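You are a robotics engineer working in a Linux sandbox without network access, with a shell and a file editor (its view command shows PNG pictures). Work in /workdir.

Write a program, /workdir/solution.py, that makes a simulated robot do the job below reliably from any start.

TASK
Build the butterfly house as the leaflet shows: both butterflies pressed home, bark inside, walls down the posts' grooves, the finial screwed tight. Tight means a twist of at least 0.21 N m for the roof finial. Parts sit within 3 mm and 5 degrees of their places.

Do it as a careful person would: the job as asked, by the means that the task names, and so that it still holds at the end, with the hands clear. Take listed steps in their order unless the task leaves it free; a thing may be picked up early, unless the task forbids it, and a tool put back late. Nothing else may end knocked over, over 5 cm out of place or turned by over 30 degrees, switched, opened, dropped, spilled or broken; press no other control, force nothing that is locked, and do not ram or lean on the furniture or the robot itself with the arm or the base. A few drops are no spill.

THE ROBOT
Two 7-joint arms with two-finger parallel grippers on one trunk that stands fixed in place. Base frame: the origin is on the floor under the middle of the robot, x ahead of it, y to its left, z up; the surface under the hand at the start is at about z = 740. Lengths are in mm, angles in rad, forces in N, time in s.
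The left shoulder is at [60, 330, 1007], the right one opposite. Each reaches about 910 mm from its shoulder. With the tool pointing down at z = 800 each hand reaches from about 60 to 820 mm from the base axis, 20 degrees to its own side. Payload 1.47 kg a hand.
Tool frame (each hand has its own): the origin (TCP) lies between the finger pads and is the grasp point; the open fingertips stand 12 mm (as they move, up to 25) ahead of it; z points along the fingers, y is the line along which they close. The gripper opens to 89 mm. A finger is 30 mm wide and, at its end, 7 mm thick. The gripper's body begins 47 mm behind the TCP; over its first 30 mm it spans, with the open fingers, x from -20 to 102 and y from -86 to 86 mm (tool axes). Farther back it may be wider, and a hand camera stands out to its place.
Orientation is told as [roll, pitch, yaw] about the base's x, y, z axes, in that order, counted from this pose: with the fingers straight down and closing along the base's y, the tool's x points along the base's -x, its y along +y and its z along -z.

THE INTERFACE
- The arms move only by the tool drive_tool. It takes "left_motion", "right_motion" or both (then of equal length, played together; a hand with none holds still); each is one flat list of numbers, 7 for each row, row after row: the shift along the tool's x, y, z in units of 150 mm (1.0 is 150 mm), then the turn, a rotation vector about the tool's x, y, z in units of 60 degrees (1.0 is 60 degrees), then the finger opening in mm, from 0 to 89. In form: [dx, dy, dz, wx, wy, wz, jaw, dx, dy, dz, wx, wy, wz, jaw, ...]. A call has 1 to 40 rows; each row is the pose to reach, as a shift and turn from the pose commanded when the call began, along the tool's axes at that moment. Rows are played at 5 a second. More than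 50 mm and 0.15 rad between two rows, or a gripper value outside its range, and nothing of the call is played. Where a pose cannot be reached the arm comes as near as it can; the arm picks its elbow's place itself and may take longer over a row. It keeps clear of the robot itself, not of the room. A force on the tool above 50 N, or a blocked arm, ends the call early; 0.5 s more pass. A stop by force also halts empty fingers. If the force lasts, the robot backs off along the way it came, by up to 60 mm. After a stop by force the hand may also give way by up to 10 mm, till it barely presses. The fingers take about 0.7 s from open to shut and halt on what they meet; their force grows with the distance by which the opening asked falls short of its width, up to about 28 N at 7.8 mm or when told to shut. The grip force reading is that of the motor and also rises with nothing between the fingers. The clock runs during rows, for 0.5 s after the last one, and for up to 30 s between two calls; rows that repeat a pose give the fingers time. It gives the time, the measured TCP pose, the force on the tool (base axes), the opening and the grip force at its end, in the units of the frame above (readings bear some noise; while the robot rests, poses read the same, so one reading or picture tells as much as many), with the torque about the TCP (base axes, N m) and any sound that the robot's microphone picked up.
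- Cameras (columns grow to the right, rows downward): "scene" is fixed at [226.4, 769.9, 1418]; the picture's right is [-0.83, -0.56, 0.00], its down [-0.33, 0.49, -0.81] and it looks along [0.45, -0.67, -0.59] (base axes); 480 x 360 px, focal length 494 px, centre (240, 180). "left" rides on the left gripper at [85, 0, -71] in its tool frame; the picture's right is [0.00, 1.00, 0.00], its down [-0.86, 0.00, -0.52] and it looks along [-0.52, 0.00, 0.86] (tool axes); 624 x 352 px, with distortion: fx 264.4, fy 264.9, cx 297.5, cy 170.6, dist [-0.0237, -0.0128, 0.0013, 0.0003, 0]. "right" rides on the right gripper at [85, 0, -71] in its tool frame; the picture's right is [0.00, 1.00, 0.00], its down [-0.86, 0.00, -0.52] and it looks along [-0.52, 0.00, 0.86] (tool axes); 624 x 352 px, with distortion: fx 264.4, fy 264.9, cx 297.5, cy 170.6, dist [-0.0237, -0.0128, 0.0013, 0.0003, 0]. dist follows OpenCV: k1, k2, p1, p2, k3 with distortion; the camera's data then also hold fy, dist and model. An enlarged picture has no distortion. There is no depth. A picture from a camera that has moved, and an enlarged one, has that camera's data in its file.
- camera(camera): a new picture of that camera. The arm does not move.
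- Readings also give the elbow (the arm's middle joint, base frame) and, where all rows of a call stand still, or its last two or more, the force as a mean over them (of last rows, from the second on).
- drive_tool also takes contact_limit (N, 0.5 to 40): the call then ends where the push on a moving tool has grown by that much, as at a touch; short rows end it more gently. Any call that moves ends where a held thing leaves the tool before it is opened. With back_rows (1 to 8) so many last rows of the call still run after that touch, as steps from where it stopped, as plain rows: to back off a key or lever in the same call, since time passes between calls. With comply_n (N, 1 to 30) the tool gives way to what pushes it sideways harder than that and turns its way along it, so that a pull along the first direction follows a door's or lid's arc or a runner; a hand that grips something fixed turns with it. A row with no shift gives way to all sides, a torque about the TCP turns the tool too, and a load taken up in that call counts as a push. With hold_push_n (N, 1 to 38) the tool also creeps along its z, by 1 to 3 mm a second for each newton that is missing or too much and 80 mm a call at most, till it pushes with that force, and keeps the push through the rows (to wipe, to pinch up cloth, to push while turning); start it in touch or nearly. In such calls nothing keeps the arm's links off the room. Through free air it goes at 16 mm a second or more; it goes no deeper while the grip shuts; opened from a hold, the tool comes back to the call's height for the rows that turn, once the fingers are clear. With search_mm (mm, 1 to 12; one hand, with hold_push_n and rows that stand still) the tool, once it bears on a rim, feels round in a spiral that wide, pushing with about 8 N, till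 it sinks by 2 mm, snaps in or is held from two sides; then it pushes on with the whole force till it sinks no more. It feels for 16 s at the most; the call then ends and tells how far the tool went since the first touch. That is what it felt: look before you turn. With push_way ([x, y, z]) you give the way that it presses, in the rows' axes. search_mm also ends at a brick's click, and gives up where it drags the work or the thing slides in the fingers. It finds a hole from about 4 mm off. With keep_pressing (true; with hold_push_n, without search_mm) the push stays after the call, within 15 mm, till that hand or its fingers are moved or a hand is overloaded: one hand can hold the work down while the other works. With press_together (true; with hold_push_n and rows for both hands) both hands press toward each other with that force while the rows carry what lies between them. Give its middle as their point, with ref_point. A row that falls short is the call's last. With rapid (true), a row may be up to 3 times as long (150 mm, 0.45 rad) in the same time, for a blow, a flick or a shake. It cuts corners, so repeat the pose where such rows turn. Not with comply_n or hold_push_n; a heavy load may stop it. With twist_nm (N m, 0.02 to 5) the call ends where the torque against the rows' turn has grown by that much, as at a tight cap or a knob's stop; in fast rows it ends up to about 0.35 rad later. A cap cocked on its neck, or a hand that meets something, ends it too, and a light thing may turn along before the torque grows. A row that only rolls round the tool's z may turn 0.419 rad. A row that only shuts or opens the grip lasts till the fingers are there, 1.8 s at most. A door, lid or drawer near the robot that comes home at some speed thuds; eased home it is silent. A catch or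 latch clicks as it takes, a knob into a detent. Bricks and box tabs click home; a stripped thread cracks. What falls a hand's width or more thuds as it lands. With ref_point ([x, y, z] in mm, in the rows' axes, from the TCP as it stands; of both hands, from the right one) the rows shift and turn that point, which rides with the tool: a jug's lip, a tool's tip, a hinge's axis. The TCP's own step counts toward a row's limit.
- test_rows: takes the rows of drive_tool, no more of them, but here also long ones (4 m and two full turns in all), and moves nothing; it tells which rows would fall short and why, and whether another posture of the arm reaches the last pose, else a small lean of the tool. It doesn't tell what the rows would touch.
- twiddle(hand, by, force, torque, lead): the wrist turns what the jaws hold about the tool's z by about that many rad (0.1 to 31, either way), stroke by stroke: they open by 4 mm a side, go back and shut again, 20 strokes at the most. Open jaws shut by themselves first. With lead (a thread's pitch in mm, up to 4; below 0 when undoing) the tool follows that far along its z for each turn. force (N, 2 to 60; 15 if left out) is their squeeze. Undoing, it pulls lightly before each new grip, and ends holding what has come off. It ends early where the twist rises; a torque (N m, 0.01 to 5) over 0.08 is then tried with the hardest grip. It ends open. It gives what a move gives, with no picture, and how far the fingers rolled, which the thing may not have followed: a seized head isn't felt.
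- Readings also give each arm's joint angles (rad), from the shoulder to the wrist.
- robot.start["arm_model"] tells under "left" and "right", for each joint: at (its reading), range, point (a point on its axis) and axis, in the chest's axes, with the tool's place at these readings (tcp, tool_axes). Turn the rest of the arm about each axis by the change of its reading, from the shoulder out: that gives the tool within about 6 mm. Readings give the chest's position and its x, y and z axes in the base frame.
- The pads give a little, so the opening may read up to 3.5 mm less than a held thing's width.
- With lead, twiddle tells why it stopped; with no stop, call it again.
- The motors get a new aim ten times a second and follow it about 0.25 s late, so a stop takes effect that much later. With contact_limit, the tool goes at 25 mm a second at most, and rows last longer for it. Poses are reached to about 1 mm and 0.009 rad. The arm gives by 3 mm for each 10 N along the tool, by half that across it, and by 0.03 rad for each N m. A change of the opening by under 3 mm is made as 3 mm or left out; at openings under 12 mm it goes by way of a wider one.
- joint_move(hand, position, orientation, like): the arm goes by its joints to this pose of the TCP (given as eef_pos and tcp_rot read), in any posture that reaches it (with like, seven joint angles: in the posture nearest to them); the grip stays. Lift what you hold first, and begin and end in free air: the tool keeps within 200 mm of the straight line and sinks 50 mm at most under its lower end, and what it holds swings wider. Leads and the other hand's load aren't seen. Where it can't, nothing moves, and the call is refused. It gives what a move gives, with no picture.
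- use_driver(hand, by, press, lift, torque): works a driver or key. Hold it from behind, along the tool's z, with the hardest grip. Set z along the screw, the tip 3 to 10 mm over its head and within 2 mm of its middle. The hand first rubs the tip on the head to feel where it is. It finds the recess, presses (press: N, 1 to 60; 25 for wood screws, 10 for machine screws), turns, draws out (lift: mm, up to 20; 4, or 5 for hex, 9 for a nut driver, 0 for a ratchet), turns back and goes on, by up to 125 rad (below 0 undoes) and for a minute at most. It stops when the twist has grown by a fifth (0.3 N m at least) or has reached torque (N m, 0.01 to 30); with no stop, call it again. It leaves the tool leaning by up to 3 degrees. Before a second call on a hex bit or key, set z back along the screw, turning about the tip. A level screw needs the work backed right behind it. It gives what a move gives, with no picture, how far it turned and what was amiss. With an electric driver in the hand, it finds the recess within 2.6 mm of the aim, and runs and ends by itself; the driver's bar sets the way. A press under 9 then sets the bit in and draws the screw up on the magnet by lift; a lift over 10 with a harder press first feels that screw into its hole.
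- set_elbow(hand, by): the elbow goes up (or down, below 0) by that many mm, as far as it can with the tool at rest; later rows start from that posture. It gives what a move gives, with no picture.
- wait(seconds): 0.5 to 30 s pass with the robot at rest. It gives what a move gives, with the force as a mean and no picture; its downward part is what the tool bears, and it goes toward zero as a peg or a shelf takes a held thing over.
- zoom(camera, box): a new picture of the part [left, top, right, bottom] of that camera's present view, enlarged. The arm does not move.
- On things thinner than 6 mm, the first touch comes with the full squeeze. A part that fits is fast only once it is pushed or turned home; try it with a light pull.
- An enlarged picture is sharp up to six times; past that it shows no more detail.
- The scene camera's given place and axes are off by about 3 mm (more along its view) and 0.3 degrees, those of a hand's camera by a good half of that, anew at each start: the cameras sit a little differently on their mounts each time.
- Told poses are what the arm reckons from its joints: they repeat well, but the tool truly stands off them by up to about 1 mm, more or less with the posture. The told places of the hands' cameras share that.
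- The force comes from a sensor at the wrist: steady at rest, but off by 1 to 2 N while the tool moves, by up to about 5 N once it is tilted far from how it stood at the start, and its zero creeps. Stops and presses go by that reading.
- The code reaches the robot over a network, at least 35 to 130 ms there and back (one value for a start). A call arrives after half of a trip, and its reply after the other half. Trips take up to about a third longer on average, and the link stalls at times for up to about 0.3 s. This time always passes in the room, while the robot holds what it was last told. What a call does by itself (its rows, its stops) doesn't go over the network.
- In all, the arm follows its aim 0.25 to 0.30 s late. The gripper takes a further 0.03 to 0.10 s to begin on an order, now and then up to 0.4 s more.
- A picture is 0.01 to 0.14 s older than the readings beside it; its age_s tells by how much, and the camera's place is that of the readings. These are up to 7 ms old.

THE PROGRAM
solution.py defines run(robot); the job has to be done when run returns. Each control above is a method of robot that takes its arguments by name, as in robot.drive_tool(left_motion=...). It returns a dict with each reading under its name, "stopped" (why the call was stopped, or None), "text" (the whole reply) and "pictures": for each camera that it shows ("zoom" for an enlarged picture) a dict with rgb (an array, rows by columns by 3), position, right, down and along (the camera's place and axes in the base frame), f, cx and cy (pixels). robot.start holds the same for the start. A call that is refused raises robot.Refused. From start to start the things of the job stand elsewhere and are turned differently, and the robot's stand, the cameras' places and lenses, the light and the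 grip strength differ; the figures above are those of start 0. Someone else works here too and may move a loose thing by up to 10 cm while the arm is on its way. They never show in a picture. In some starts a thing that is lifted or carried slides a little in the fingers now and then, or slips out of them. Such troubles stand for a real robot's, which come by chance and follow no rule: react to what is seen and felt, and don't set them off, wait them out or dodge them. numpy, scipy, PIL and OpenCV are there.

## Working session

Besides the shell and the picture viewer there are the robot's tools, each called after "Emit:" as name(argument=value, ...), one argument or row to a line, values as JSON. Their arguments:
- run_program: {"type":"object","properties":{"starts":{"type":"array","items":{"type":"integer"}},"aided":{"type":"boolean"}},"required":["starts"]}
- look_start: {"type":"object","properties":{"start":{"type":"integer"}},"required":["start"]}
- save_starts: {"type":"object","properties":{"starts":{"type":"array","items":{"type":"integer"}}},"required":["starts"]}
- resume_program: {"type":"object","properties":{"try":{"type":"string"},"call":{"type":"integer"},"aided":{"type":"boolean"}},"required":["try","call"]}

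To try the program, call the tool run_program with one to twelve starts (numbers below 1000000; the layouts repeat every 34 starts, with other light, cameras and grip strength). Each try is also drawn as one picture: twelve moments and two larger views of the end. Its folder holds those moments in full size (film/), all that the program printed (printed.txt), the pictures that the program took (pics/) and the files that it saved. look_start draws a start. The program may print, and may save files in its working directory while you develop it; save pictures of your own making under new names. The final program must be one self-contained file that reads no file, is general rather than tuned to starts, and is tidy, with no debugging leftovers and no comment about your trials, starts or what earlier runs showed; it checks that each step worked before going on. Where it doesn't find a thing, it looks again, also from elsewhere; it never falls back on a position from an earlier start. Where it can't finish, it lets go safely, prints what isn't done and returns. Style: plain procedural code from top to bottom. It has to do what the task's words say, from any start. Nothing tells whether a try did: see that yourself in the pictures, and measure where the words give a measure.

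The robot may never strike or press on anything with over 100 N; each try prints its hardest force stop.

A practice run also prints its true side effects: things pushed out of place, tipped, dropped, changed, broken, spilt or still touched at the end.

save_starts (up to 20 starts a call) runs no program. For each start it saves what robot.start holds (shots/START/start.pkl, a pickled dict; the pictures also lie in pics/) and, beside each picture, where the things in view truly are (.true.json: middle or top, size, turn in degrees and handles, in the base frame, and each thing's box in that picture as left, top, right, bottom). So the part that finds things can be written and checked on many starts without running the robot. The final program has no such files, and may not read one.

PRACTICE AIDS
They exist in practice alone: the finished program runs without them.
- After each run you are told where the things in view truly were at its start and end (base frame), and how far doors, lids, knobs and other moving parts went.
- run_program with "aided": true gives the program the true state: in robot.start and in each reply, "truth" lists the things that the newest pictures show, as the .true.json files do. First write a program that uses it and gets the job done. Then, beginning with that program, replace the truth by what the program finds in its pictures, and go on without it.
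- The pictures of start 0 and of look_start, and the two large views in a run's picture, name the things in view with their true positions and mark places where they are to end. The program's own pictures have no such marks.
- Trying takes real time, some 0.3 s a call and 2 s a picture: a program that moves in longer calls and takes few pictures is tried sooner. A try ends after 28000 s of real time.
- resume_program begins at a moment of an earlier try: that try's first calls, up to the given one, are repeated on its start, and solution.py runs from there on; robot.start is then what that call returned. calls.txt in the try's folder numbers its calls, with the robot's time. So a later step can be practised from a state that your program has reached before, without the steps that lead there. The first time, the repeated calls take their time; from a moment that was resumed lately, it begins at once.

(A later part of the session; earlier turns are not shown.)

```bash
cd /workdir; cat src/e_find.py
```

```text
# ---------------------------------------------------------------- finding things

# Brightness, red less green and green less blue (logarithms, counted from the bench's wood), and their spreads.
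TINTS = {"wood": (-0.08, -0.01, 0, 0.3, 0.03, 0.04), "ivory": (0.1, -0.11, -0.16, 0.35, 0.04, 0.06),
         "slate": (-0.5, -0.22, -0.25, 0.3, 0.04, 0.04), "pink": (-0.45, 0.41, -0.34, 0.3, 0.08, 0.07),
         "teal": (-0.75, -0.75, -0.12, 0.4, 0.2, 0.08), "yellow": (-0.4, 0.1, 0.9, 0.3, 0.08, 0.3),
         "cedar": (-0.35, 0.25, 0.19, 0.25, 0.05, 0.06), "red": (-0.66, 0.87, -0.07, 0.3, 0.16, 0.08),
         "brown": (-1.2, 0.17, 0.05, 0.4, 0.09, 0.07), "copper": (-0.6, 0.52, 0.45, 0.6, 0.17, 0.22),
         "green": (-0.68, -0.7, 0.45, 0.35, 0.25, 0.17), "navy": (-0.8, -0.33, -0.7, 0.45, 0.18, 0.25),
         "black": (-1.4, -0.05, -0.1, 0.45, 0.08, 0.14)}
# How much each tint speaks for a colour that is made up of several.
MIXES = {"orange": dict(copper=1, cedar=1, black=0.5, brown=0.5, navy=-2), "black": dict(black=1, brown=0.7),
         "blue": dict(navy=1, slate=0.5, black=0.5, copper=-2, cedar=-1), "pine": dict(wood=0, ivory=0, cedar=0),
         "copper": dict(copper=1, cedar=0.7, red=0.5, brown=0.3), "brown": dict(brown=1, black=0.3)}
BEARINGS = np.array([(np.sqrt(1 - z * z) * np.cos(2.4 * k), np.sqrt(1 - z * z) * np.sin(2.4 * k), z)
                     for k, z in enumerate(np.linspace(-0.997, 0.997, 300))])
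# Where the hands look from: x, y to the hand's own side, heading and lean.
STATIONS = ((575, 230, 0, 28), (500, 160, 35, 30), (640, 400, -25, 30), (690, 170, 0, 38), (480, 330, -10, 12))


def backdrop(view, known):
    """For each pixel, the depth and the colour of what is known to be there."""
    height, width = view["rgb"].shape[:2]
    grid = np.stack(np.meshgrid(np.arange(0.5, width, 2), np.arange(0.5, height, 2)), -1)
    rays = np.dstack([(grid - view["centre"]) / view["f"], np.ones(grid.shape[:2])]) @ view["from base"][:3, :3]
    depth, colour = np.full(grid.shape[:2], 5000.0), np.full(grid.shape[:2], "wood", object)
    for solids, T, widen in known + view["blockers"]:
        for piece in solids:
            pixels, ahead = project(view, at(T, piece["points"]))
            (left, top), (right, bottom) = (np.array([pixels.min(0) - 8, pixels.max(0) + 10]) / 2).clip(0, width).astype(int)
            patch = np.s_[top:bottom, left:right]
            if ahead.max() > 1 and rays[patch].size:
                normals = piece["planes"][:, :3] @ T[:3, :3].T
                rate = rays[patch] @ normals.T + 1e-9
                t = (1.5 - piece["planes"][:, 3] - normals @ (view["eye"] - T[:3, 3])) / rate
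                enter, leave = np.where(rate < 0, t, 0).max(-1), np.where(rate > 0, t, 5000).min(-1)
                hit = (enter < leave) & (enter < depth[patch]) & (leave > 15)
                depth[patch][hit], colour[patch][hit] = enter[hit], piece["colour"]
    return (np.repeat(np.repeat(v, 2, 0), 2, 1)[:height, :width] for v in (depth, colour))


def evidence(view, colours, known):
    """For each colour a map that is 1 where the picture shows it unlooked for and -1 where it shows the backdrop."""
    if "shares" not in view:
        log = np.log((view["smooth"] + 10) / (NOW["wood"][view["hand"]] + 10)).astype(np.float32)
        tint = np.stack([log.mean(-1), log[..., 0] - log[..., 1], log[..., 1] - log[..., 2]], -1)
        likely = {name: (1 + (((tint - np.float32(v[:3])) / np.float32(v[3:])) ** 2).sum(-1) / 6) ** -5 / np.prod(v[3:])
                  for name, v in TINTS.items()}
        total = sum(likely.values()) + 0.3
        view["shares"] = {name: value / total for name, value in likely.items()}
    depth, behind = backdrop(view, known)
    masks = {name: np.zeros(depth.shape, bool) for name in TINTS}
    for colour in set(behind[::2, ::2].ravel()):
        for name, weight in MIXES.get(colour, {colour: 1}).items():
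            if name in TINTS and weight >= 0.5:
                masks[name] |= behind == colour
    maps = []
    for colour in colours:
        mix = MIXES.get(colour, {colour: 1})
        maps.append(-0.3 + sum(share * (0.3 + np.where(masks[name], min(0, mix.get(name, -1)), mix.get(name, -0.3)))
                               for name, share in view["shares"].items()))
    return np.pad(np.array(maps), ((0, 0), (1, 1), (1, 1))), np.pad(depth, 1)


def colour_scorer(model, views, known):
    """A function that tells for poses how much of a thing's colour they account for, and how purely; and the pixels
    of its rarest colour, as rays, with the points of the model that have that colour."""
    few = slice(None, None, len(model["skin"]) // 200 + 1)
    skin, normal, area = (model[key][few] for key in ("skin", "normal", "area"))
    colours, index = np.unique(model["colour"][few], return_inverse=True)
    sights = [(view, *evidence(view, colours, known)) for view in views]
    if "bare" not in model:
        covered = hidden(np.tile(skin, (len(BEARINGS), 1)), np.repeat(BEARINGS * 2000, len(skin), 0), [(model["solids"], np.eye(4), -0.1)])
        model["bare"] = ~covered.reshape(len(BEARINGS), -1) | (BEARINGS @ normal.T < 0.02)

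    def score(poses):
        R, place = poses[:, :3, :3], poses[:, None, :3, 3]
        points, total, seen = skin @ R.transpose(0, 2, 1) + place, 0, area.sum() / 50
        for view, maps, depths in sights:
            pixels, depth = project(view, points)
            x, y = np.rint(pixels + 1).clip(0, np.array(depths.shape[::-1]) - 1).astype(int).transpose(2, 0, 1)
            toward = unit((view["eye"] - place) @ R - skin)
            weight = (toward * normal).sum(-1).clip(0) * area * (depth < depths[y, x] + 6) \
                * model["bare"][(toward.mean(1) @ BEARINGS.T).argmax(1)]
            total, seen = total + (maps[index, y, x] * weight).sum(1), seen + weight.sum(1)
        return total / (area.sum() / 4 * len(views)), total / seen

    counts = sum((maps > 0.5).sum((1, 2)) for _, maps, _ in sights) + 1e9 * (np.bincount(index) < 0.1 * len(index))
    key = np.where(counts < 8, np.inf, counts).argmin()
    rays = []
    for view, maps, _ in sights:
        pixels = np.argwhere(maps[key] > 0.5)[:, ::-1] - 1
        ways = np.c_[(pixels - view["centre"]) / view["f"], np.ones(len(pixels))] @ view["from base"][:3, :3]
        rays.append(np.c_[np.tile(view["eye"], (len(ways), 1)), ways][ways[:, 2] < -0.1])
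    return score, np.concatenate(rays), skin[index == key]


def on_rays(rays, heights):
    return rays[:, :3] + rays[:, 3:] * ((heights - rays[:, 2]) / rays[:, 5])[:, None]


def seats_for(thing):
    """The seats of racks and house that a part could be in: each with its base and its pose there."""
    seats = [(rack, T) for rack in things_of(*SEATS) for kinds, T in SEATS[rack["kind"]] if thing["kind"] in kinds]
    seats += [(things_of("floor")[0], T) for step in STEPS for kind, T, _ in step if kind == thing["kind"]]
    return [(base, T) for base, T in seats if base["pose"] is not None
            and all(t is thing or norm((t["seat"] - T)[:3, 3]) > 8 for t in members(base))]


def candidates(thing, model, views, known):
    """Likely poses of a thing, the best first: its score, the pose, and whether it rests flat or in a seat."""
    kind, middle = thing["kind"], model["middle"]
    score, rays, skin = colour_scorer(model, views, known)
    poses = [base["pose"] @ T @ yawed(yaw) for base, T in seats_for(thing) for yaw in range(0, 360, 20 if kind in BUTTERFLIES else 360)]
    found = [(score(T[None])[0][0] + 0.05, T, True) for T in poses]
    spots = on_rays(rays, TABLE + 25)
    cell, crowd = np.unique(np.rint(spots[:, :2] / model["size"] * 3), axis=0, return_inverse=True, return_counts=True)[1:]
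    chance = (spots[:, 0] > 350) * (spots[:, 0] < 900) * (np.abs(spots[:, 1]) < 850) * np.minimum(1, 25 / crowd[cell.ravel()])
    rests = [resting(kind, *rest)[:3, :3] for rest in RESTS.get(kind, ((0, 0),))]
    classes = [([rest], True) for rest in rests] + [(rests + [np.eye(3)], False)] * (kind not in ("floor", *SEATS))
    corners = model["corners"][::len(model["corners"]) // 100 + 1]
    for turns, flat in classes if chance.any() else ():
        count = 1200 if flat else 3000
        tilt = RNG.normal(size=(count, 3)) * (0.45, 0.2, 0) * (RNG.random((count, 3)) < 0.7) * (not flat)
        R = spin(2, RNG.uniform(-np.pi, np.pi, count)) @ rot(tilt) @ RNG.choice(turns, count)
        height = TABLE - (R[:, 2] @ corners.T).min(1) + 20 * (RNG.random(count) < 0.3) * (not flat)
        points = np.einsum("nij,nj->ni", R, RNG.choice(skin, count))
        tries = np.tile(np.eye(4), (count, 1, 1))
        tries[:, :3, :3] = R
        tries[:, :3, 3] = on_rays(rays[RNG.choice(len(rays), count, p=chance / chance.sum())], height + points[:, 2]) - points
        scores = score(tries)[0]
        for _ in range(4):
            best = tries[scores.argmax()]
            scores[(norm(tries[:, :3, :3] @ middle + tries[:, :3, 3] - at(best, middle)) < 0.3 * model["size"])
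                   & ((tries[:, :3, :3] * best[:3, :3]).sum((1, 2)) > 2.4)] = -9
            for shrink in (1, 0.6, 0.35, 0.2) if flat else (1, 0.7, 0.5, 0.35, 0.25, 0.15, 0.1):
                steps = RNG.normal(size=(80, 6)) * shrink * (np.arange(80) > 0)[:, None] \
                    * np.r_[0.08 * model["size"] * np.array([1, 1, not flat]), 0.22 * np.array([not flat, not flat, 1])]
                near = np.tile(best, (80, 1, 1))
                near[:, :3, :3] = rot(steps[:, 3:]) @ best[:3, :3]
                near[:, :3, 3] = at(best, middle) + steps[:, :3] - near[:, :3, :3] @ middle
                near[:, 2, 3] = np.maximum(near[:, 2, 3], TABLE - (near[:, 2, :3] @ corners.T).min(1))
                rated = score(near)[0]
                best = near[rated.argmax()]
            room = clearance(placed(best, part_balls(kind)), obstacles(thing, *members(thing)), 20.0, -np.inf)
            if room > -9 and (flat or room < 12) or kind in SEATS:
                found.append((rated.max() - 0.06 * (not flat), best, flat))
    return sorted(found, key=lambda c: -c[0])


def twins(kind, T):
    """The poses that look nearly the same as this one."""
    poses = [T]
    if kind in ("floor", "bark rack"):
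        poses.append(T @ turned(np.eye(4), Z * np.pi, SHAPES[kind]["middle"]))
    if kind == "post rack":
        poses += [T @ pose((x, 0, 0)) for x in (-50, 50)]
    if kind == "post":
        poses += [T @ yawed(yaw) for yaw in (90, 180, 270)]
    if T[2, 2] < 0.8 and kind in ("post", "cup", "side wall", "front wall"):
        poses += [upended(kind, U) for U in poses]
    return poses


def sees(hand, point):
    x, y, z = at(inv(tool(hand) @ CAMERA), point)
    return abs(x) < z and -0.6 * z < y < 0.6 * z and not hidden(point[None], at(tool(hand), CAMERA[:3, 3]), arm_blockers(OTHER[hand]))[0]


def close_views(hand, kind, T):
    """An enlarged view of a thing and, if it is tall, one of its top."""
    corners = SHAPES[kind]["corners"]
    views = [zoom(hand, at(T, np.r_[corners, corners + 150 * Z * (kind in SEATS)]), 1.15 + 25 / SHAPES[kind]["size"])]
    if kind in ("post", "bark", *WALLS):
        views.append(zoom(hand, at(T, corners[corners[:, 2] > corners[:, 2].max() - 12]), 1.7))
    return views


def loose_errors(model, T, shift):
    """Standard errors for a thing that may lie in any way: each turn moves its skin by about as much as the shift."""
    skin = model["skin"] - model["middle"]
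    radii = np.sqrt((skin ** 2).sum(1).mean() - (skin ** 2).mean(0))
    return np.kron(np.eye(2), T[:3, :3]) @ np.diag(np.r_[[shift] * 3, np.minimum(shift / radii, 0.25)])


def level_errors(thing, model, T, shift):
    """Standard errors for a thing that rests flat or in a seat."""
    tilt = 0.25 if thing["kind"] in BIG else 1.5 if T[2, 2] > 0.9 or thing["kind"] not in SMALL else 4
    return doubt(shift, tilt, min(12, 130 * shift / model["size"]), 1.0)


def best_fit(fits):
    """Of rival fits, the one that accounts for most edges."""
    return max(fits, key=lambda fit: (fit["match"] - 0.3) * fit["length"] ** 0.5)


def has_its_colour(thing, T, views, known):
    """Whether a thing's colour is there, more than that of its like."""
    family = next((kinds for kinds in (WALLS, BUTTERFLIES) if thing["kind"] in kinds), ())
    purity = {kind: colour_scorer(SHAPES[kind], views, known)[0](T[None])[1][0] for kind in {thing["kind"], *family}}
    return purity[thing["kind"]] >= max(-0.1, *purity.values())


def settle_in(thing, T):
    """Notes a thing's pose, and the seat that it is in."""
    for base, seat in seats_for(thing):
        off = at(inv(base["pose"] @ seat), alike(thing["kind"], T, base["pose"] @ seat)[:3, 3])
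        highest = 125 if thing["kind"] in WALLS and base["kind"] == "floor" else 13
        if norm(off[:2]) < 6 and -7 < off[2] < highest and abs(T[2, 2]) > 0.98:
            return seat_in(thing, base, alike(thing["kind"], T, base["pose"] @ seat) if T[2, 2] < 0 else T)
    seat_in(thing, None, T)


def find(thing, views):
    """Looks for a thing in overviews from where the hands stand, and checks the likely places in enlarged views."""
    kind, model, known = thing["kind"], model_of(thing), blockers(thing, *members(thing))
    ranked = candidates(thing, model, views, known)
    for _ in range(4):
        if not ranked or ranked[0][0] < 0.08:
            return
        T = ranked[0][1]
        middle = at(T, model["middle"])
        hands = sorted((hand for hand in HANDS if sees(hand, middle)), key=lambda hand: -norm(tool(hand)[:3, 3] - middle))
        close = [view for hand in hands for view in close_views(hand, kind, T)[:1 + (hand == hands[-1])]]
        here = [c for c in sorted(candidates(thing, model, close[:len(hands)], known) if close else (), key=lambda c: -c[0])
                if norm(at(c[1], model["middle"]) - middle) < 0.4 * model["size"]]
        here = [c for c in here if c[0] > 0.7 * here[0][0]][:6 if kind in SMALL else 2] + ranked[:1]
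        ranked = [c for c in ranked if norm(at(c[1], model["middle"]) - middle) > 0.3 * model["size"]]
        if close:
            fit = best_fit(fit_edges(model, U, level_errors(thing, model, U, shift) if flat else loose_errors(model, U, shift),
                                     close, known, searches=2)
                           for _, T, flat in here for U in twins(kind, T) for shift in (3, 8)[:1 + (kind in BIG)])
            if fit["match"] > 0.5 and fit["length"] > 150 and has_its_colour(thing, fit["pose"], close[:len(hands)], known):
                return settle_in(thing, fit["pose"])


def check_stock(rack):
    """Looks at each part that a rack should hold, and at how it is turned."""
    hand = min(HANDS, key=lambda h: norm(at(tool(h), CAMERA[:3, 3]) - rack["pose"][:3, 3]))
    for thing in members(rack):
        kind, known = thing["kind"], blockers(thing)
        views = close_views(hand, kind, thing["pose"])
        fit = best_fit(fit_edges(SHAPES[kind], T, doubt(1.2, 1.5, 1.5, 0.7), views, known, searches=2)
                       for T in twins(kind, thing["pose"]))
        if fit["match"] > 0.45 and has_its_colour(thing, fit["pose"], views[:1], known):
            seat_in(thing, rack, fit["pose"])
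        else:
            lose(thing)


def overview(hand):
    """A view of the bench from a hand; the first one also gauges the camera and the light."""
    if hand not in NOW["gauged"] and not load(hand):
        error = mount_error(take_view(hand, (130, 200, 470, 352)))
        if error is not None:
            NOW["mount"][hand] = error
            NOW["gauged"].add(hand)
    view = take_view(hand, (45, 0, 555, 288))
    if hand not in NOW["wood"]:
        bench = np.array(list(itertools.product(range(430, 850, 10), range(-550, 550, 10), [TABLE])))
        pixels = project(view, bench)[0]
        x, y = pixels[in_picture(view, pixels) & ~hidden(bench, view["eye"], view["blockers"])].astype(int).T
        NOW["wood"][hand] = np.median(view["smooth"][y, x], axis=0)
    return view


def is_fixed(thing):
    return thing["done"] and thing["kind"] in ("finial", *BUTTERFLIES)


def lost():
    return [t for t in NOW["things"] if t["pose"] is None and t["base"] is None and not t["held"]]


def look_for_lost():
    """Checks what is known, then looks over the bench from more and more places until every thing is found."""
    for number, (x, y, heading, lean) in enumerate(STATIONS):
        if number and not lost():
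            break
        hands = [hand for hand in HANDS if not load(hand) or number > 1]
        for hand in hands:
            if not load(hand) and NOW["gap"][hand] < 89:
                set_gap(hand, 89)
            rise(hand)
        for hand in sorted(hands, key=lambda h: SIDE[h] * tool(h)[1, 3]) * 2:
            station = leaning((x, SIDE[hand] * y, 1150), SIDE[hand] * heading, lean, 180)
            with contextlib.suppress(Trouble):
                if load(hand):
                    park(hand)
                elif apart(tool(hand), station)[0] > 10:
                    go_to(hand, station)
        views = [overview(hand) for hand in HANDS]
        for thing in NOW["things"] if number == 0 else ():
            if thing["pose"] is not None and not (thing["held"] or thing["kind"] == "leaflet" or is_fixed(thing)):
                if is_gone(thing, sorted(HANDS, key=lambda hand: norm((tool(hand) - thing["pose"])[:3, 3]))):
                    lose(thing)
        for thing in NOW["things"]:
            if any(thing is t for t in lost()):
                find(thing, views)
                if thing["kind"] in SEATS and thing["pose"] is not None:
                    check_stock(thing)
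    return not lost()


# ---------------------------------------------------------------- keeping track of things

def at_rest(thing):
    """A thing's noted pose, made to agree with what it rests on; and whether it rests flat or in a seat."""
    T = thing["pose"]
    if thing["base"]:
        return at_rest(thing["base"])[0] @ thing["seat"], True
    height = at(T, SHAPES[thing["kind"]]["corners"])[:, 2].min() - TABLE
    tilt = np.arccos(T[2, 2].clip(-1, 1)) / DEG
    if abs(height) < 5 and tilt < 3:
        return yawed(np.arctan2(T[1, 0], T[0, 0]) / DEG, (T[0, 3], T[1, 3], TABLE)), True
    if abs(height) < 4 and any(abs(tilt - rest[0]) < 4 for rest in RESTS.get(thing["kind"], ())):
        return shifted(T, -height * Z), True
    return T, False


def fit_anew(thing, views, shifts):
    """The best fit of a thing near its noted pose, of those that are tried with these standard errors."""
    model, known = model_of(thing), blockers(thing, *members(thing))
    T, flat = at_rest(thing)
    fits = []
    for shift in shifts:
        if not fits or fits[0]["match"] < 0.8:
            errors = level_errors(thing, model, T, shift) if flat else loose_errors(model, T, shift)
            fits.append(fit_edges(model, T, errors, views, known, searches=2))
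    return max(fits, key=lambda fit: fit["match"] + 0.03 * (fit is fits[0]))


def refit(thing, views):
    """Notes a thing's pose anew. Tells whether it is there."""
    fit = fit_anew(thing, views, (2, 6))
    if fit["match"] > 0.5:
        seat_in(thing, thing["base"], fit["pose"])
    return fit["match"] > 0.5


def is_gone(thing, hands):
    """Whether a thing has left its noted place, as far as these hands can see. A small shift is just noted."""
    gone = False
    for hand in hands:
        if sees(hand, at(thing["pose"], SHAPES[thing["kind"]]["skin"].mean(0))):
            fit = fit_anew(thing, close_views(hand, thing["kind"], thing["pose"])[:1], (3,))
            if fit["length"] > 200 and fit["match"] > 0.5:
                if not thing["base"] and apart(fit["pose"], thing["pose"])[0] > 6:
                    set_pose(thing, fit["pose"])
                return False
            gone = gone or fit["length"] > 300 and fit["match"] < (0.3 if thing["base"] else 0.45)
    return gone


def check_ahead(hand, things):
    for thing in things:
        if is_gone(thing, (OTHER[hand], hand)):
            lose(thing)
            raise Trouble(f"the {thing['kind']} is not where it was")
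```

```bash
cd /workdir; cat src/f_plan.py
```

```text
# ---------------------------------------------------------------- choosing grasps and places to change grip

# A handle: its centre, the axis along which the jaws close, the width there, and pairs of the tool's lean about that
# axis and how far the fingertips go past the centre. The shallow ones are for a part that lies flat.
HANDLES = {
    "floor": [((0, 0, 218), rot(Z * a * DEG) @ X, 6, ((0, 18), (20, 16), (-20, 16))) for a in (60, 90, 120)],
    "post": [((0, 0, z), axis, 20, [(side * lean, depth) for lean, depth in leans for side in (-1, 1) if lean or side > 0])
             for axis in (X, Y) for z, leans in ((137, ((0, 16), (22, 14), (45, 12))),
                                                 (128, ((45, -2), (65, 2), (90, 7.5))), (75, ((90, 7.5),)))],
    **dict.fromkeys(WALLS, [((0, 0, 129), X, 80, ((0, 9), (20, 7), (40, 5), (60, 5))),
                            ((0, 0, 129), X, 80, ((90, 1.5), (70, -3), (50, -9))), ((0, 0, 60), X, 80, ((90, 1.5),))]),
    "bark": [((0, 0, 101), X, 40, ((0, 14), (20, 13), (35, 12), (50, 10), (70, 10), (90, 3), (65, -2.7), (45, -8.7))),
             ((10, 0, 104), Y, 10, ((35, 10), (50, 10), (70, 10))), ((0, 0, 62), X, 40, ((90, 3),))],
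    "roof": [((0, 0, 60), X, 32, ((0, 11), (20, 6), (35, 2)))],
    "cup": [((0, 0, 22), X, 30, ((0, 7), (20, 2), (45, 2), (70, 4), (90, 10), (110, 4), (135, 2))),
            ((0, 0, 10), X, 30, ((135, 6), (180, 12)))],
    "finial": [((0, 0, 11), X, 28.6, ((0, 8), (70, 7), (90, 8), (110, 7), (130, 3))),
               ((0, 0, 15), X, 28.6, ((30, 5), (45, 2), (60, 4)))],
    **dict.fromkeys(BUTTERFLIES, [((0, 4, 54), X, 47.5, [(lean, 8) for lean in range(-100, 81, 20)]),
                                  ((0, 0, 33), X, 14, ((-90, 6), (90, 6), (-110, 5))),
                                  ((0, 1, 52), Y, 33.5, ((0, 12), (-20, 12), (20, 12), (-80, 6), (80, 6)))]),
}
BACK_OFF = 60
RISE = 35


@functools.cache
def grasps(kind):
    """The ways to hold a part: the tool's pose in the part's frame, the openings, and how awkward that is."""
    found = []
    for centre, axis, width, leans in HANDLES[kind]:
        for (lean, depth), side in itertools.product(leans, (1, -1)):
            if lean == 0 and side < 0 and kind in SYMMETRY:
                continue
            z = rot(axis * lean * DEG) @ -Z
            H = pose(centre + z * (depth - tip_reach(width)), np.c_[np.cross(side * axis, z), side * axis, z])
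            foot = at(inv(H @ CAMERA), (0, 0, 0))
            hidden_foot = abs(foot[1]) > 0.6 * foot[2] or unit(at(H, CAMERA[:3, 3]))[2] > np.cos(12 * DEG)
            found.append(dict(tool=H, width=width, open=min(89, round(width) + 14), lean=abs(lean), number=len(found),
                              cost=abs(lean) / 25 + 1.5 * hidden_foot + max(0, -depth) / 4))
    return found


def held_grasp(thing):
    return dict(thing["grasp"], tool=inv(thing["grip"]))


def spot(kind, T, base, sunk, drops=(0,)):
    """A place for a part: its alike poses, what it sits in and how deep. Drops are heights to let it slide from."""
    turns = np.arange(0, 360, 360 / SYMMETRY.get(kind, 1))
    if len(turns) > 4 and abs(T[2, 2]) < 0.8:
        turns = np.add.outer((0, 180), (0, -12, 12, -24, 24)).ravel() - np.arctan2(T[2, 0], T[2, 1]) / DEG
    poses = [T @ yawed(turn) for turn in turns]
    if kind in ("bark", "back wall") and T[2, 2] < 0.8:
        poses += [upended(kind, U) for U in poses]
    return dict(poses=poses, base=base, sunk=sunk, drops=drops)


def present_spot(thing):
    deep = thing["base"] is not None and thing["base"]["kind"] == "floor" and thing["kind"] in ("roof", "finial")
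    return spot(thing["kind"], thing["pose"], thing["base"], TABLE + 244 - thing["pose"][2, 3] if deep else 10)


def tool_path(grasp, T, rise):
    """The tool's poses at a part, backed off from it and raised with it."""
    U = T @ grasp["tool"]
    return [U, U @ pose((0, 0, -BACK_OFF)), shifted(U, rise * Z)]


def room_for(grasp, path, others):
    """The least room that the gripper has along such a path."""
    there, back, raised = path
    opened = np.array([shifted(there, k * (back - there)[:3, 3]) for k in (0, 0.3, 0.6, 1)])
    shut = np.array([shifted(there, k * (raised - there)[:3, 3]) for k in (0, 0.15, 0.5, 1)])
    room = clearance(placed(opened[0], gripper_balls(grasp["open"])), others, 6.0)
    if room > -3:
        room = min(clearance(placed(poses, gripper_balls(gap)), others, 6.0).min()
                   for poses, gap in ((opened, grasp["open"]), (shut, round(grasp["width"]))))
    return room


def foot_of(kind, T):
    corners = SHAPES[kind]["corners"]
    return at(T, corners[corners[:, 2] < 15])


def way_at(thing, place, hand, grasp):
    """The best way for a hand to take or leave a part at a place with a grasp, or None."""
    others, ways = obstacles(thing, *members(thing)), []
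    for T in place["poses"]:
        if (T @ grasp["tool"])[2, 2] > 0.2:
            continue
        for drop in place["drops"]:
            path = tool_path(grasp, shifted(T, drop * Z), place["sunk"] + RISE - drop)
            if not within_reach(hand, path):
                break
            room = room_for(grasp, path, others)
            if room > 0:
                arm = reach(hand, path, others)
                if arm:
                    mouth = foot_of(thing["kind"], shifted(T, (place["sunk"] + 10) * Z))[::3]
                    unseen = hidden(mouth, at(path[2], CAMERA[:3, 3]), blockers(thing)).mean() if place["base"] else 0
                    ways.append(dict(hand=hand, grasp=grasp, pose=T, drop=drop, postures=arm[0], place=place,
                                     cost=arm[1] + grasp["cost"] / 2 + 2 / (room + 1) + drop / 20 + 2 * unseen
                                     + 2 * thing["failed"].count((hand, grasp["number"]))))
                break
    return cheapest(ways)


def cost(chain):
    return sum(way["cost"] for way in chain)


def cheapest(ways):
    return min(filter(None, ways), key=lambda way: way["cost"], default=None)


def is_free(thing, T, base):
    """Whether a part has room at this pose in a base."""
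    others = [t for t in obstacles(thing, base) if t["base"] is not base]
    return clearance(placed(T, part_balls(thing["kind"])), others, 1.0, -np.inf) > 0 \
        and all(norm((t["pose"] - T)[:3, 3]) > 8 for t in members(base) if t is not thing)


def table_spots(thing, rest, others, count):
    """The roomiest spots on the table for a part that rests in this way."""
    grid = np.array(list(itertools.product(range(470, 760, 25), range(-450, 451, 25), [TABLE])))
    balls = placed(np.array([shifted(rest, point) for point in grid]), part_balls(thing["kind"])[::3])
    room = clearance(balls, others, 75.0, -np.inf)
    merit = room - np.abs(grid[:, 1]) / 20 - np.abs(grid[:, 0] - 560) / 10
    merit[(room < 15) | (balls[..., 0].min(1) < 425)] = -np.inf
    for _ in range(count):
        if np.isfinite(merit.max()):
            best = grid[merit.argmax()]
            merit[norm(grid - best) < 130] = -np.inf
            yield spot(thing["kind"], shifted(rest, best), None, 0)


def standing_places(thing, *reserved):
    """Free seats in the racks and free spots on the table where a part can be stood and taken anew."""
    kind, places = thing["kind"], []
    yaws = range(0, 360, {"post": 90, **dict.fromkeys(BUTTERFLIES, 45)}.get(kind, 360))
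    for rack in things_of(*SEATS):
        for kinds, seat in SEATS[rack["kind"]] if rack["pose"] is not None else ():
            if kind in kinds and is_free(thing, rack["pose"] @ seat, rack):
                places += [spot(kind, rack["pose"] @ seat @ yawed(yaw), rack, 20 - seat[2, 3]) for yaw in yaws]
    if kind in ("cup", "finial", "roof"):
        places += table_spots(thing, np.eye(4), obstacles(thing) + list(reserved), 4)
    return places


def lying_places(thing, *reserved):
    """Free spots on the table where a part can be laid and taken anew."""
    kind, others = thing["kind"], obstacles(thing) + list(reserved)
    rests = [resting(kind, *rest) for rest in RESTS.get(kind, ()) if 0 < rest[0] < 180]
    rests = sorted(rests, key=lambda rest: -rest[2, :3] @ thing["pose"][2, :3])[:1]
    return [place for rest in rests for yaw in range(0, 360, 45) for place in table_spots(thing, yawed(yaw) @ rest, others, 3)]


def will_do(kind, grasp):
    """Whether a grasp serves for a part's last move: the finial is turned, a butterfly pressed."""
    if kind in BUTTERFLIES:
        return grasp["width"] == 33.5 and grasp["lean"] < 30
    return kind != "finial" or grasp["tool"][2, 2] < -np.cos(4 * DEG)


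def moves_to(thing, places):
    """All single moves that bring a part to one of these places."""
    picks = filter(None, (way_at(thing, present_spot(thing), hand, grasp) for hand in HANDS for grasp in grasps(thing["kind"])))
    return [(pick, drop) for pick in picks for place in places
            for drop in [way_at(thing, place, pick["hand"], pick["grasp"])] if drop]


def route(thing, goal, direct):
    """The cheapest way to bring a part to its goal, in three moves at most: a list of (way to take, way to leave)."""
    kind = thing["kind"]
    places = [present_spot(thing), goal]
    holds = [(hand, grasp) for hand in HANDS for grasp in grasps(kind)] \
        + ([(thing["held"], held_grasp(thing))] if thing["held"] else [])

    @functools.cache
    def way(place, hold):
        if place == 0 and thing["held"]:
            return dict(cost=0) if hold == len(holds) - 1 else None
        return way_at(thing, places[place], *holds[hold])

    def extended(chains, wanted):
        longer = {}
        for place in range(2, len(places)):
            arrivals = [chain + [way(place, hold)] for hold, chain in chains.items() if way(place, hold)]
            for hold in wanted if arrivals else ():
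                if way(place, hold):
                    chain = min(arrivals, key=cost) + [way(place, hold)]
                    longer[hold] = min(longer.get(hold, chain), chain, key=cost)
        return longer

    fresh = range(2 * len(grasps(kind)))
    last = [hold for hold, (hand, grasp) in enumerate(holds)
            if will_do(kind, grasp) and thing["failed"].count((hand, grasp["number"])) < 2 and way(1, hold)]
    first = {hold: [way(0, hold)] for hold in range(len(holds)) if last and way(0, hold)}
    ends = {hold: chain for hold, chain in first.items() if hold in last}
    for more in (standing_places, lying_places) if first and not direct else ():
        if not ends:
            places += more(thing)
            ends = extended(first, [hold for hold in last if hold in fresh])
    if first and not direct and not ends:
        ends = extended(extended(first, [hold for hold in fresh if hold not in first]), [hold for hold in last if hold in fresh])
    chain = min((chain + [way(1, hold)] for hold, chain in ends.items()), key=cost, default=[])
    return list(zip(chain[::2], chain[1::2]))


def goal_for(seat, floor):
    kind, T, sunk = seat
    return spot(kind, floor["pose"] @ T, floor, sunk, (33, 39, 46) if kind in WALLS else (0,))
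```

```bash
cd /workdir; cat src/g_hands.py
```

```text
# ---------------------------------------------------------------- taking and leaving a part

# Where a hand looks from at the rod, as the part that it holds will hide it; along the tool's axes.
PEEKS = {"roof": ((0, 140, 5), (0, -140, 5)), "finial": ((0, 0, -15),)}
ROD_END = list(itertools.product((-25, 25), (-25, 25), (205, 250)))
GIVE = 0.3


def refit_held(thing, views):
    """Fits the pose of a part in the fingers, in which it may have slid or swung. Tells whether it is there."""
    U, known = tool(thing["held"]), blockers(thing)
    axes, pads = np.kron(np.eye(2), U[:3, :3]), at(U, (0, 0, 12))
    down = U[2, 1] * U[:3, 1] - Z
    best = None
    for wider, slide, swung in ((1, 0, 0), (4, 0, 0), (4, 9, 0), (4, 18, 0), (4, 0, 15), (4, 0, -15), (4, 0, 32), (4, 0, -32)):
        if best is None or best["match"] < (0.65 if swung else 0.8 if slide else 0.9):
            errors = axes @ np.diag([1.5 * wider, 1, 1.5 * wider, 0.7 * DEG, 2 * wider * DEG, 1.5 * DEG])
            T = shifted(turned(U @ thing["grip"], swung * DEG * U[:3, 1], pads), slide * down)
            fit = fit_edges(SHAPES[thing["kind"]], T, errors, views, known, pads, 2)
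            best = fit if best is None or fit["match"] > best["match"] + 0.02 and fit["length"] > best["length"] / 2 else best
    if best["match"] > 0.45:
        thing["grip"] = inv(U) @ best["pose"]
    return best["match"] > 0.45


def trim(hand, goal, point):
    """Steers the tool until a point that it carries is where it would be with the tool at this pose."""
    for _ in range(3):
        steer(hand, goal, speed=25, contact_limit=6)
        rest()
        if norm((at(tool(hand), point) - at(goal, point))[:2]) < 0.5:
            break


def holds(hand, width):
    return abs(float(reading(hand, "finger_gap")) - width) < 3.5


def check_grip(thing):
    if not holds(thing["held"], thing["grasp"]["width"]):
        lose(thing)
        raise Trouble(f"the {thing['kind']} slipped out of the fingers")


def check_base(base, views):
    if not refit(base, views):
        lose(base)
        raise Trouble(f"the {base['kind']} is not where it was")


def look_closely(thing, hand):
    """Notes a part's pose anew, and that of what it sits in, from a hand that is near it."""
    kind, base = thing["kind"], thing["base"]
    views = close_views(hand, kind, thing["pose"])
    if base:
        refit(base, views[:1] + [zoom(hand, at(base["pose"], SHAPES[base["kind"]]["corners"][:8]), 1.1)])
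    elif not at_rest(thing)[1] and sees(OTHER[hand], thing["pose"][:3, 3]):
        views = close_views(OTHER[hand], kind, thing["pose"])[:1] + views
    if not refit(thing, views):
        lose(thing)
        raise Trouble(f"the {kind} is not where it was")
    return views


def take(thing, way, watched):
    """Looks at a part from close by, grips it and lifts it. Tells whether it was still where the plan had it."""
    hand, grasp, kind = way["hand"], way["grasp"], thing["kind"]
    park(OTHER[hand], (watched + thing["pose"][:3, 3]) / 2)
    set_gap(hand, grasp["open"])
    travel(hand, way["postures"][1])
    views = look_closely(thing, hand)
    rivals = twins(kind, thing["pose"]) if kind not in BIG else []
    if len(rivals) > 1:
        fits = [fit_edges(SHAPES[kind], T, doubt(1, 1, 1), views, blockers(thing), searches=1) for T in rivals]
        if best_fit(fits)["match"] > fits[0]["match"] + 0.04:
            seat_in(thing, thing["base"], best_fit(fits)["pose"])
            return False
    T = alike(kind, thing["pose"], way["pose"])
    there, back, raised = path = tool_path(grasp, T, way["place"]["sunk"] + RISE)
    distance, angle = apart(back, tool(hand))
    if distance > 15 or angle > 12 or room_for(grasp, path, obstacles(thing, *members(thing))) < -1.2:
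        return False
    steer(hand, back, speed=60)
    rest()
    arrived = steer(hand, there, contact_limit=5)
    if arrived or apart(tool(hand), there)[0] < 2.5:
        set_gap(hand, 0)
    if NOW["gap"][hand] or not holds(hand, grasp["width"]):
        set_gap(hand, grasp["open"])
        glide(hand, back)
        thing["failed"] += ((hand, grasp["number"]),)
        raise Trouble(f"the fingers did not get hold of the {kind}")
    thing.update(held=hand, grip=inv(tool(hand)) @ T, grasp=grasp, base=None)
    glide(hand, raised, speed=60)
    check_grip(thing)
    return True


def watch(hand, points):
    """Takes a free hand to where its camera sees these points best, across the other camera's line of sight."""
    middle, known = points.mean(0), blockers(load(OTHER[hand])) + arm_blockers(OTHER[hand])
    across = unit(at(tool(OTHER[hand]), CAMERA[:3, 3]) - middle)

    def merit(T):
        eye = at(T, CAMERA[:3, 3])
        return (1 - hidden(points, eye, known).mean()) * min(1, 1.3 * norm(np.cross(unit(eye - middle), across)))

    stands = [facing((x, SIDE[hand] * y, 1120), middle) for x, y in ((420, 490), (640, 380), (330, 260), (680, 170), (500, 100))]
    now = merit(tool(hand)) * (unit(middle - tool(hand)[:3, 3]) @ (tool(hand) @ CAMERA)[:3, 2] > 0.92)
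    for T in sorted(stands, key=merit, reverse=True):
        if now > 0.7 or merit(T) < now + 0.15:
            break
        if clearance(placed(T, riders(hand)), obstacles() + arm_things(OTHER[hand]), 60.0) > 50:
            with contextlib.suppress(Trouble):
                go_to(hand, T)
                break


def side_view(hand, base, points):
    """A view of a seat from the other hand, its camera's place set right by what the seat is in."""
    view = zoom(hand, points, 1.3)
    fit = fit_edges(model_of(base), base["pose"], doubt(2.5, 0.25, 0.25), [view], blockers(base, *members(base)), points.mean(0), 2)
    if fit["match"] < 0.5 or fit["length"] < 200:
        return []
    from_base = view["from base"] @ fit["pose"] @ inv(base["pose"])
    return [dict(view, eye=inv(from_base)[:3, 3], **{"from base": from_base})]


def line_up(thing, way, seat):
    """Brings a held part right over its seat, by sight. Returns the seat's pose."""
    hand, kind, base, sunk = way["hand"], thing["kind"], way["place"]["base"], way["place"]["sunk"]
    for _ in range(4):
        rest()
        check_grip(thing)
        now = tool(hand) @ thing["grip"]
        foot = foot_of(kind, now)
        joint = np.r_[foot, foot - (20 * Z if not base else (now - base["pose"] @ seat)[2, 3] * Z - (sunk - 5) * Z)]
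        views = [zoom(hand, np.r_[joint, at(now, SHAPES[kind]["corners"])], 1.15)]
        if base:
            if SHAPES[kind]["size"] > 100:
                views.append(zoom(hand, joint, 1.4))
            if kind not in PEEKS:
                check_base(base, views + [zoom(hand, at(base["pose"], SHAPES[base["kind"]]["corners"][:8]), 1.1)])
            watch(OTHER[hand], np.r_[foot, foot + 15 * Z, foot - 9 * Z])
            views += [dict(view, stand=views[0]["stand"]) for view in side_view(OTHER[hand], base, joint)]
        if not refit_held(thing, views):
            raise Trouble(f"the {kind} does not sit in the fingers as it should")
        now = tool(hand) @ thing["grip"]
        T = alike(kind, base["pose"] @ seat if base else seat, now)
        hover = shifted(T, (sunk + 10) * Z)
        distance, angle = apart(hover, now)
        path = tool_path(held_grasp(thing), shifted(T, way["drop"] * Z), sunk + RISE - way["drop"])
        if distance > RISE + 30 or angle > 25 or room_for(held_grasp(thing), path, obstacles()) < -1.5:
            raise Trouble(f"the {kind} has to be brought to its place anew")
        if distance < 4 and angle < 2:
            return T
        steer(hand, hover @ inv(thing["grip"]), speed=25, contact_limit=6)
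        if not base:
            return T
    raise Trouble(f"the {kind} could not be lined up")


def press(hand, force, rows=5):
    """Pushes straight down with a force."""
    play(hand, [NOW["aim"][hand]] * rows, hold_push_n=force, push_way=(-tool(hand)[2, :3]).tolist())


def push_felt(hand):
    rest()
    return reading(hand, "ft_force")[2]


def lower(thing, way, T):
    """Lowers a held part into its seat; where it meets the rim, it tries again a little to the side."""
    hand, sunk, drop = way["hand"], way["place"]["sunk"], way["drop"]
    unloaded = push_felt(hand)

    def move(height, aside, **options):
        return steer(hand, shifted(T, (*aside, height)) @ inv(thing["grip"]), **options)

    def offset():
        return (tool(hand) @ thing["grip"] - T)[:3, 3]

    if not sunk:
        move(-6, (0, 0), speed=10, contact_limit=3)
    else:
        sight, rim = unit((T[:3, 3] - at(tool(hand), CAMERA[:3, 3]))[:2]), sunk
        inside = sunk - (2.5 if thing["kind"] == "finial" else 5)
        for along, across in ((0, 0), (1.2, 0), (-1.2, 0), (0.5, 1.2), (-0.5, -1.2), (2.4, 0), (-2.4, 0)):
            aside = along * sight + across * sight[::-1] * (-1, 1)
            trim(hand, shifted(T, (*aside, rim + 3)) @ inv(thing["grip"]), thing["grip"][:3, 3])
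            move(sunk - 7, aside, speed=6, contact_limit=3)
            check_grip(thing)
            if offset()[2] > inside:
                press(hand, 6)
            if offset()[2] < inside:
                break
            rim = max(sunk, offset()[2])
            move(rim + 3, offset()[:2], speed=25)
        else:
            return False
        if thing["kind"] == "finial":
            return True
        if offset()[2] > drop + 12:
            move(drop + 6, offset()[:2], contact_limit=5)
        move(drop or -1.5, offset()[:2], speed=8, contact_limit=4)
        for _ in range(3):
            if offset()[2] > drop + 3:
                press(hand, 8)
    check_grip(thing)
    push = push_felt(hand) - unloaded
    if push > 4:
        glide(hand, shifted(NOW["aim"][hand], GIVE * (push - 2) * Z))
    return offset()[2] < drop + (40 if drop else 6)


def let_go(thing, base, T):
    """Opens the fingers, draws them back and looks where the part has come to rest."""
    hand, kind = thing["held"], thing["kind"]
    height = (tool(hand) @ thing["grip"] - T)[2, 3]
    set_gap(hand, thing["grasp"]["open"])
    seat_in(thing, base, T)
    glide(hand, NOW["aim"][hand] @ pose((0, 0, -BACK_OFF)), speed=80)
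    if kind in WALLS and base and base["kind"] == "floor":
        views = close_views(hand, kind, T)
        refit(base, views)
        fits = [fit_edges(SHAPES[kind], shifted(thing["pose"], k * height * Z), doubt(0.7, 0.3, 0.5, 5), views, blockers(thing),
                          searches=2) for k in (0, 0.5, 1)]
        fit = max(fits, key=lambda fit: fit["match"] + 0.05 * (fit is fits[0]))
        if fit["match"] < 0.4:
            lose(thing)
            raise Trouble(f"the {kind} is not in its grooves")
        seat_in(thing, base, fit["pose"])
    elif not is_fixed(thing):
        look_closely(thing, hand)


def carry(thing, way):
    """Carries a held part to a place and lowers it. Returns its pose there."""
    hand, kind, base, height = way["hand"], thing["kind"], way["place"]["base"], way["place"]["sunk"] + RISE
    seat = inv(base["pose"]) @ way["pose"] if base else way["pose"]
    hover = shifted(way["pose"], height * Z) @ inv(thing["grip"])
    peeks = PEEKS.get(kind) if base else None
    arms = np.concatenate([follow(hand, way["postures"][2:], hover @ pose(peek)) for peek in peeks or [(0, 0, 0)]])
    if not np.isfinite(arms).any():
        raise Trouble(f"the {kind} cannot be brought there as it is held")
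    travel(hand, arms[np.nan_to_num(strain(arms) + arms[:, 0] * 0, nan=np.inf, posinf=99).argmin()])
    if peeks:
        check_base(base, [zoom(hand, at(base["pose"], corners), 1.2) for corners in (model_of(base)["corners"], ROD_END)])
        steer(hand, shifted(alike(kind, base["pose"] @ seat, way["pose"]), height * Z) @ inv(thing["grip"]), speed=80)
    T = line_up(thing, way, seat)
    NOW["heard"] = ""
    if not lower(thing, way, T):
        steer(hand, shifted(T, height * Z) @ inv(thing["grip"]), speed=60)
        thing["failed"] += ((hand, thing["grasp"]["number"]),)
        raise Trouble(f"the {kind} would not go in")
    return T


def put_down(thing):
    """Lowers a held part on to a free spot of the table, however it hangs, and lets go."""
    hand = thing["held"]
    start, others = tool(hand), obstacles() + arm_things(OTHER[hand])
    height = start[2, 3] - lowest(hand) + TABLE + 20
    poses = np.array([pose((x, y, height), start[:3, :3]) for x in range(470, 760, 25) for y in range(-450, 451, 25)])
    balls = placed(poses, riders(hand)[::3])
    merit = clearance(balls, others, 70.0, -np.inf) - norm(poses[:, :3, 3] - start[:3, 3]) / 10 - 99 * (balls[..., 0].min(1) < 380)
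    for T in poses[np.argsort(-merit)[:40:4]]:
        with contextlib.suppress(Trouble):
            go_to(hand, T)
            break
    steer(hand, shifted(tool(hand), (TABLE - 25 - lowest(hand)) * Z), speed=15, contact_limit=4)
    set_gap(hand, thing["grasp"]["open"])
    lose(thing)
    glide(hand, NOW["aim"][hand] @ pose((0, 0, -BACK_OFF)), speed=60)


def push_home(thing, home, top, force):
    """Pushes on a part's top with the shut fingertips, until it snaps in or the force is reached.

    Returns how far the part then stands above its home."""
    finger = dict(tool=pose((0, 0, top + tip_reach(0)), DOWN), width=0, open=0, cost=0, number=None)
    seat, above = inv(thing["pose"]) @ home, max(0, (thing["pose"] - home)[2, 3])
    ways = [way_at(thing, dict(poses=[home @ yawed(turn)], base=None, sunk=above + 10, drops=(0,)), hand, finger)
            for turn in range(0, 360, 30) for hand in HANDS]
    way = min(filter(None, ways), default=None,
              key=lambda way: way["cost"] + norm(way["postures"][2] - reading(way["hand"], "joint angles")))
    if way is None:
        raise Trouble(f"no hand can press on the {thing['kind']}")
    hand, floor = way["hand"], thing["base"]
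    seat = inv(floor["pose"]) @ way["pose"] @ finger["tool"]
    park(OTHER[hand], home[:3, 3])
    set_gap(hand, 0)
    travel(hand, way["postures"][2])
    check_base(floor, [zoom(hand, at(floor["pose"], SHAPES["floor"]["corners"][:8]), 1.1)])
    there = floor["pose"] @ seat
    steer(hand, shifted(there, (above + 12) * Z), contact_limit=5)
    unloaded, NOW["heard"] = push_felt(hand), ""
    steer(hand, shifted(there, -4 * Z), speed=12, contact_limit=3)
    for _ in range(14):
        snapped = "snap" in NOW["heard"]
        if push_felt(hand) - unloaded > force - 5:
            break
        glide(hand, shifted(NOW["aim"][hand], -5 * GIVE * Z))
        if snapped:
            break
    above = (tool(hand) - there)[2, 3]
    steer(hand, shifted(there, (max(0, above) + BACK_OFF) * Z), speed=80)
    return above
```

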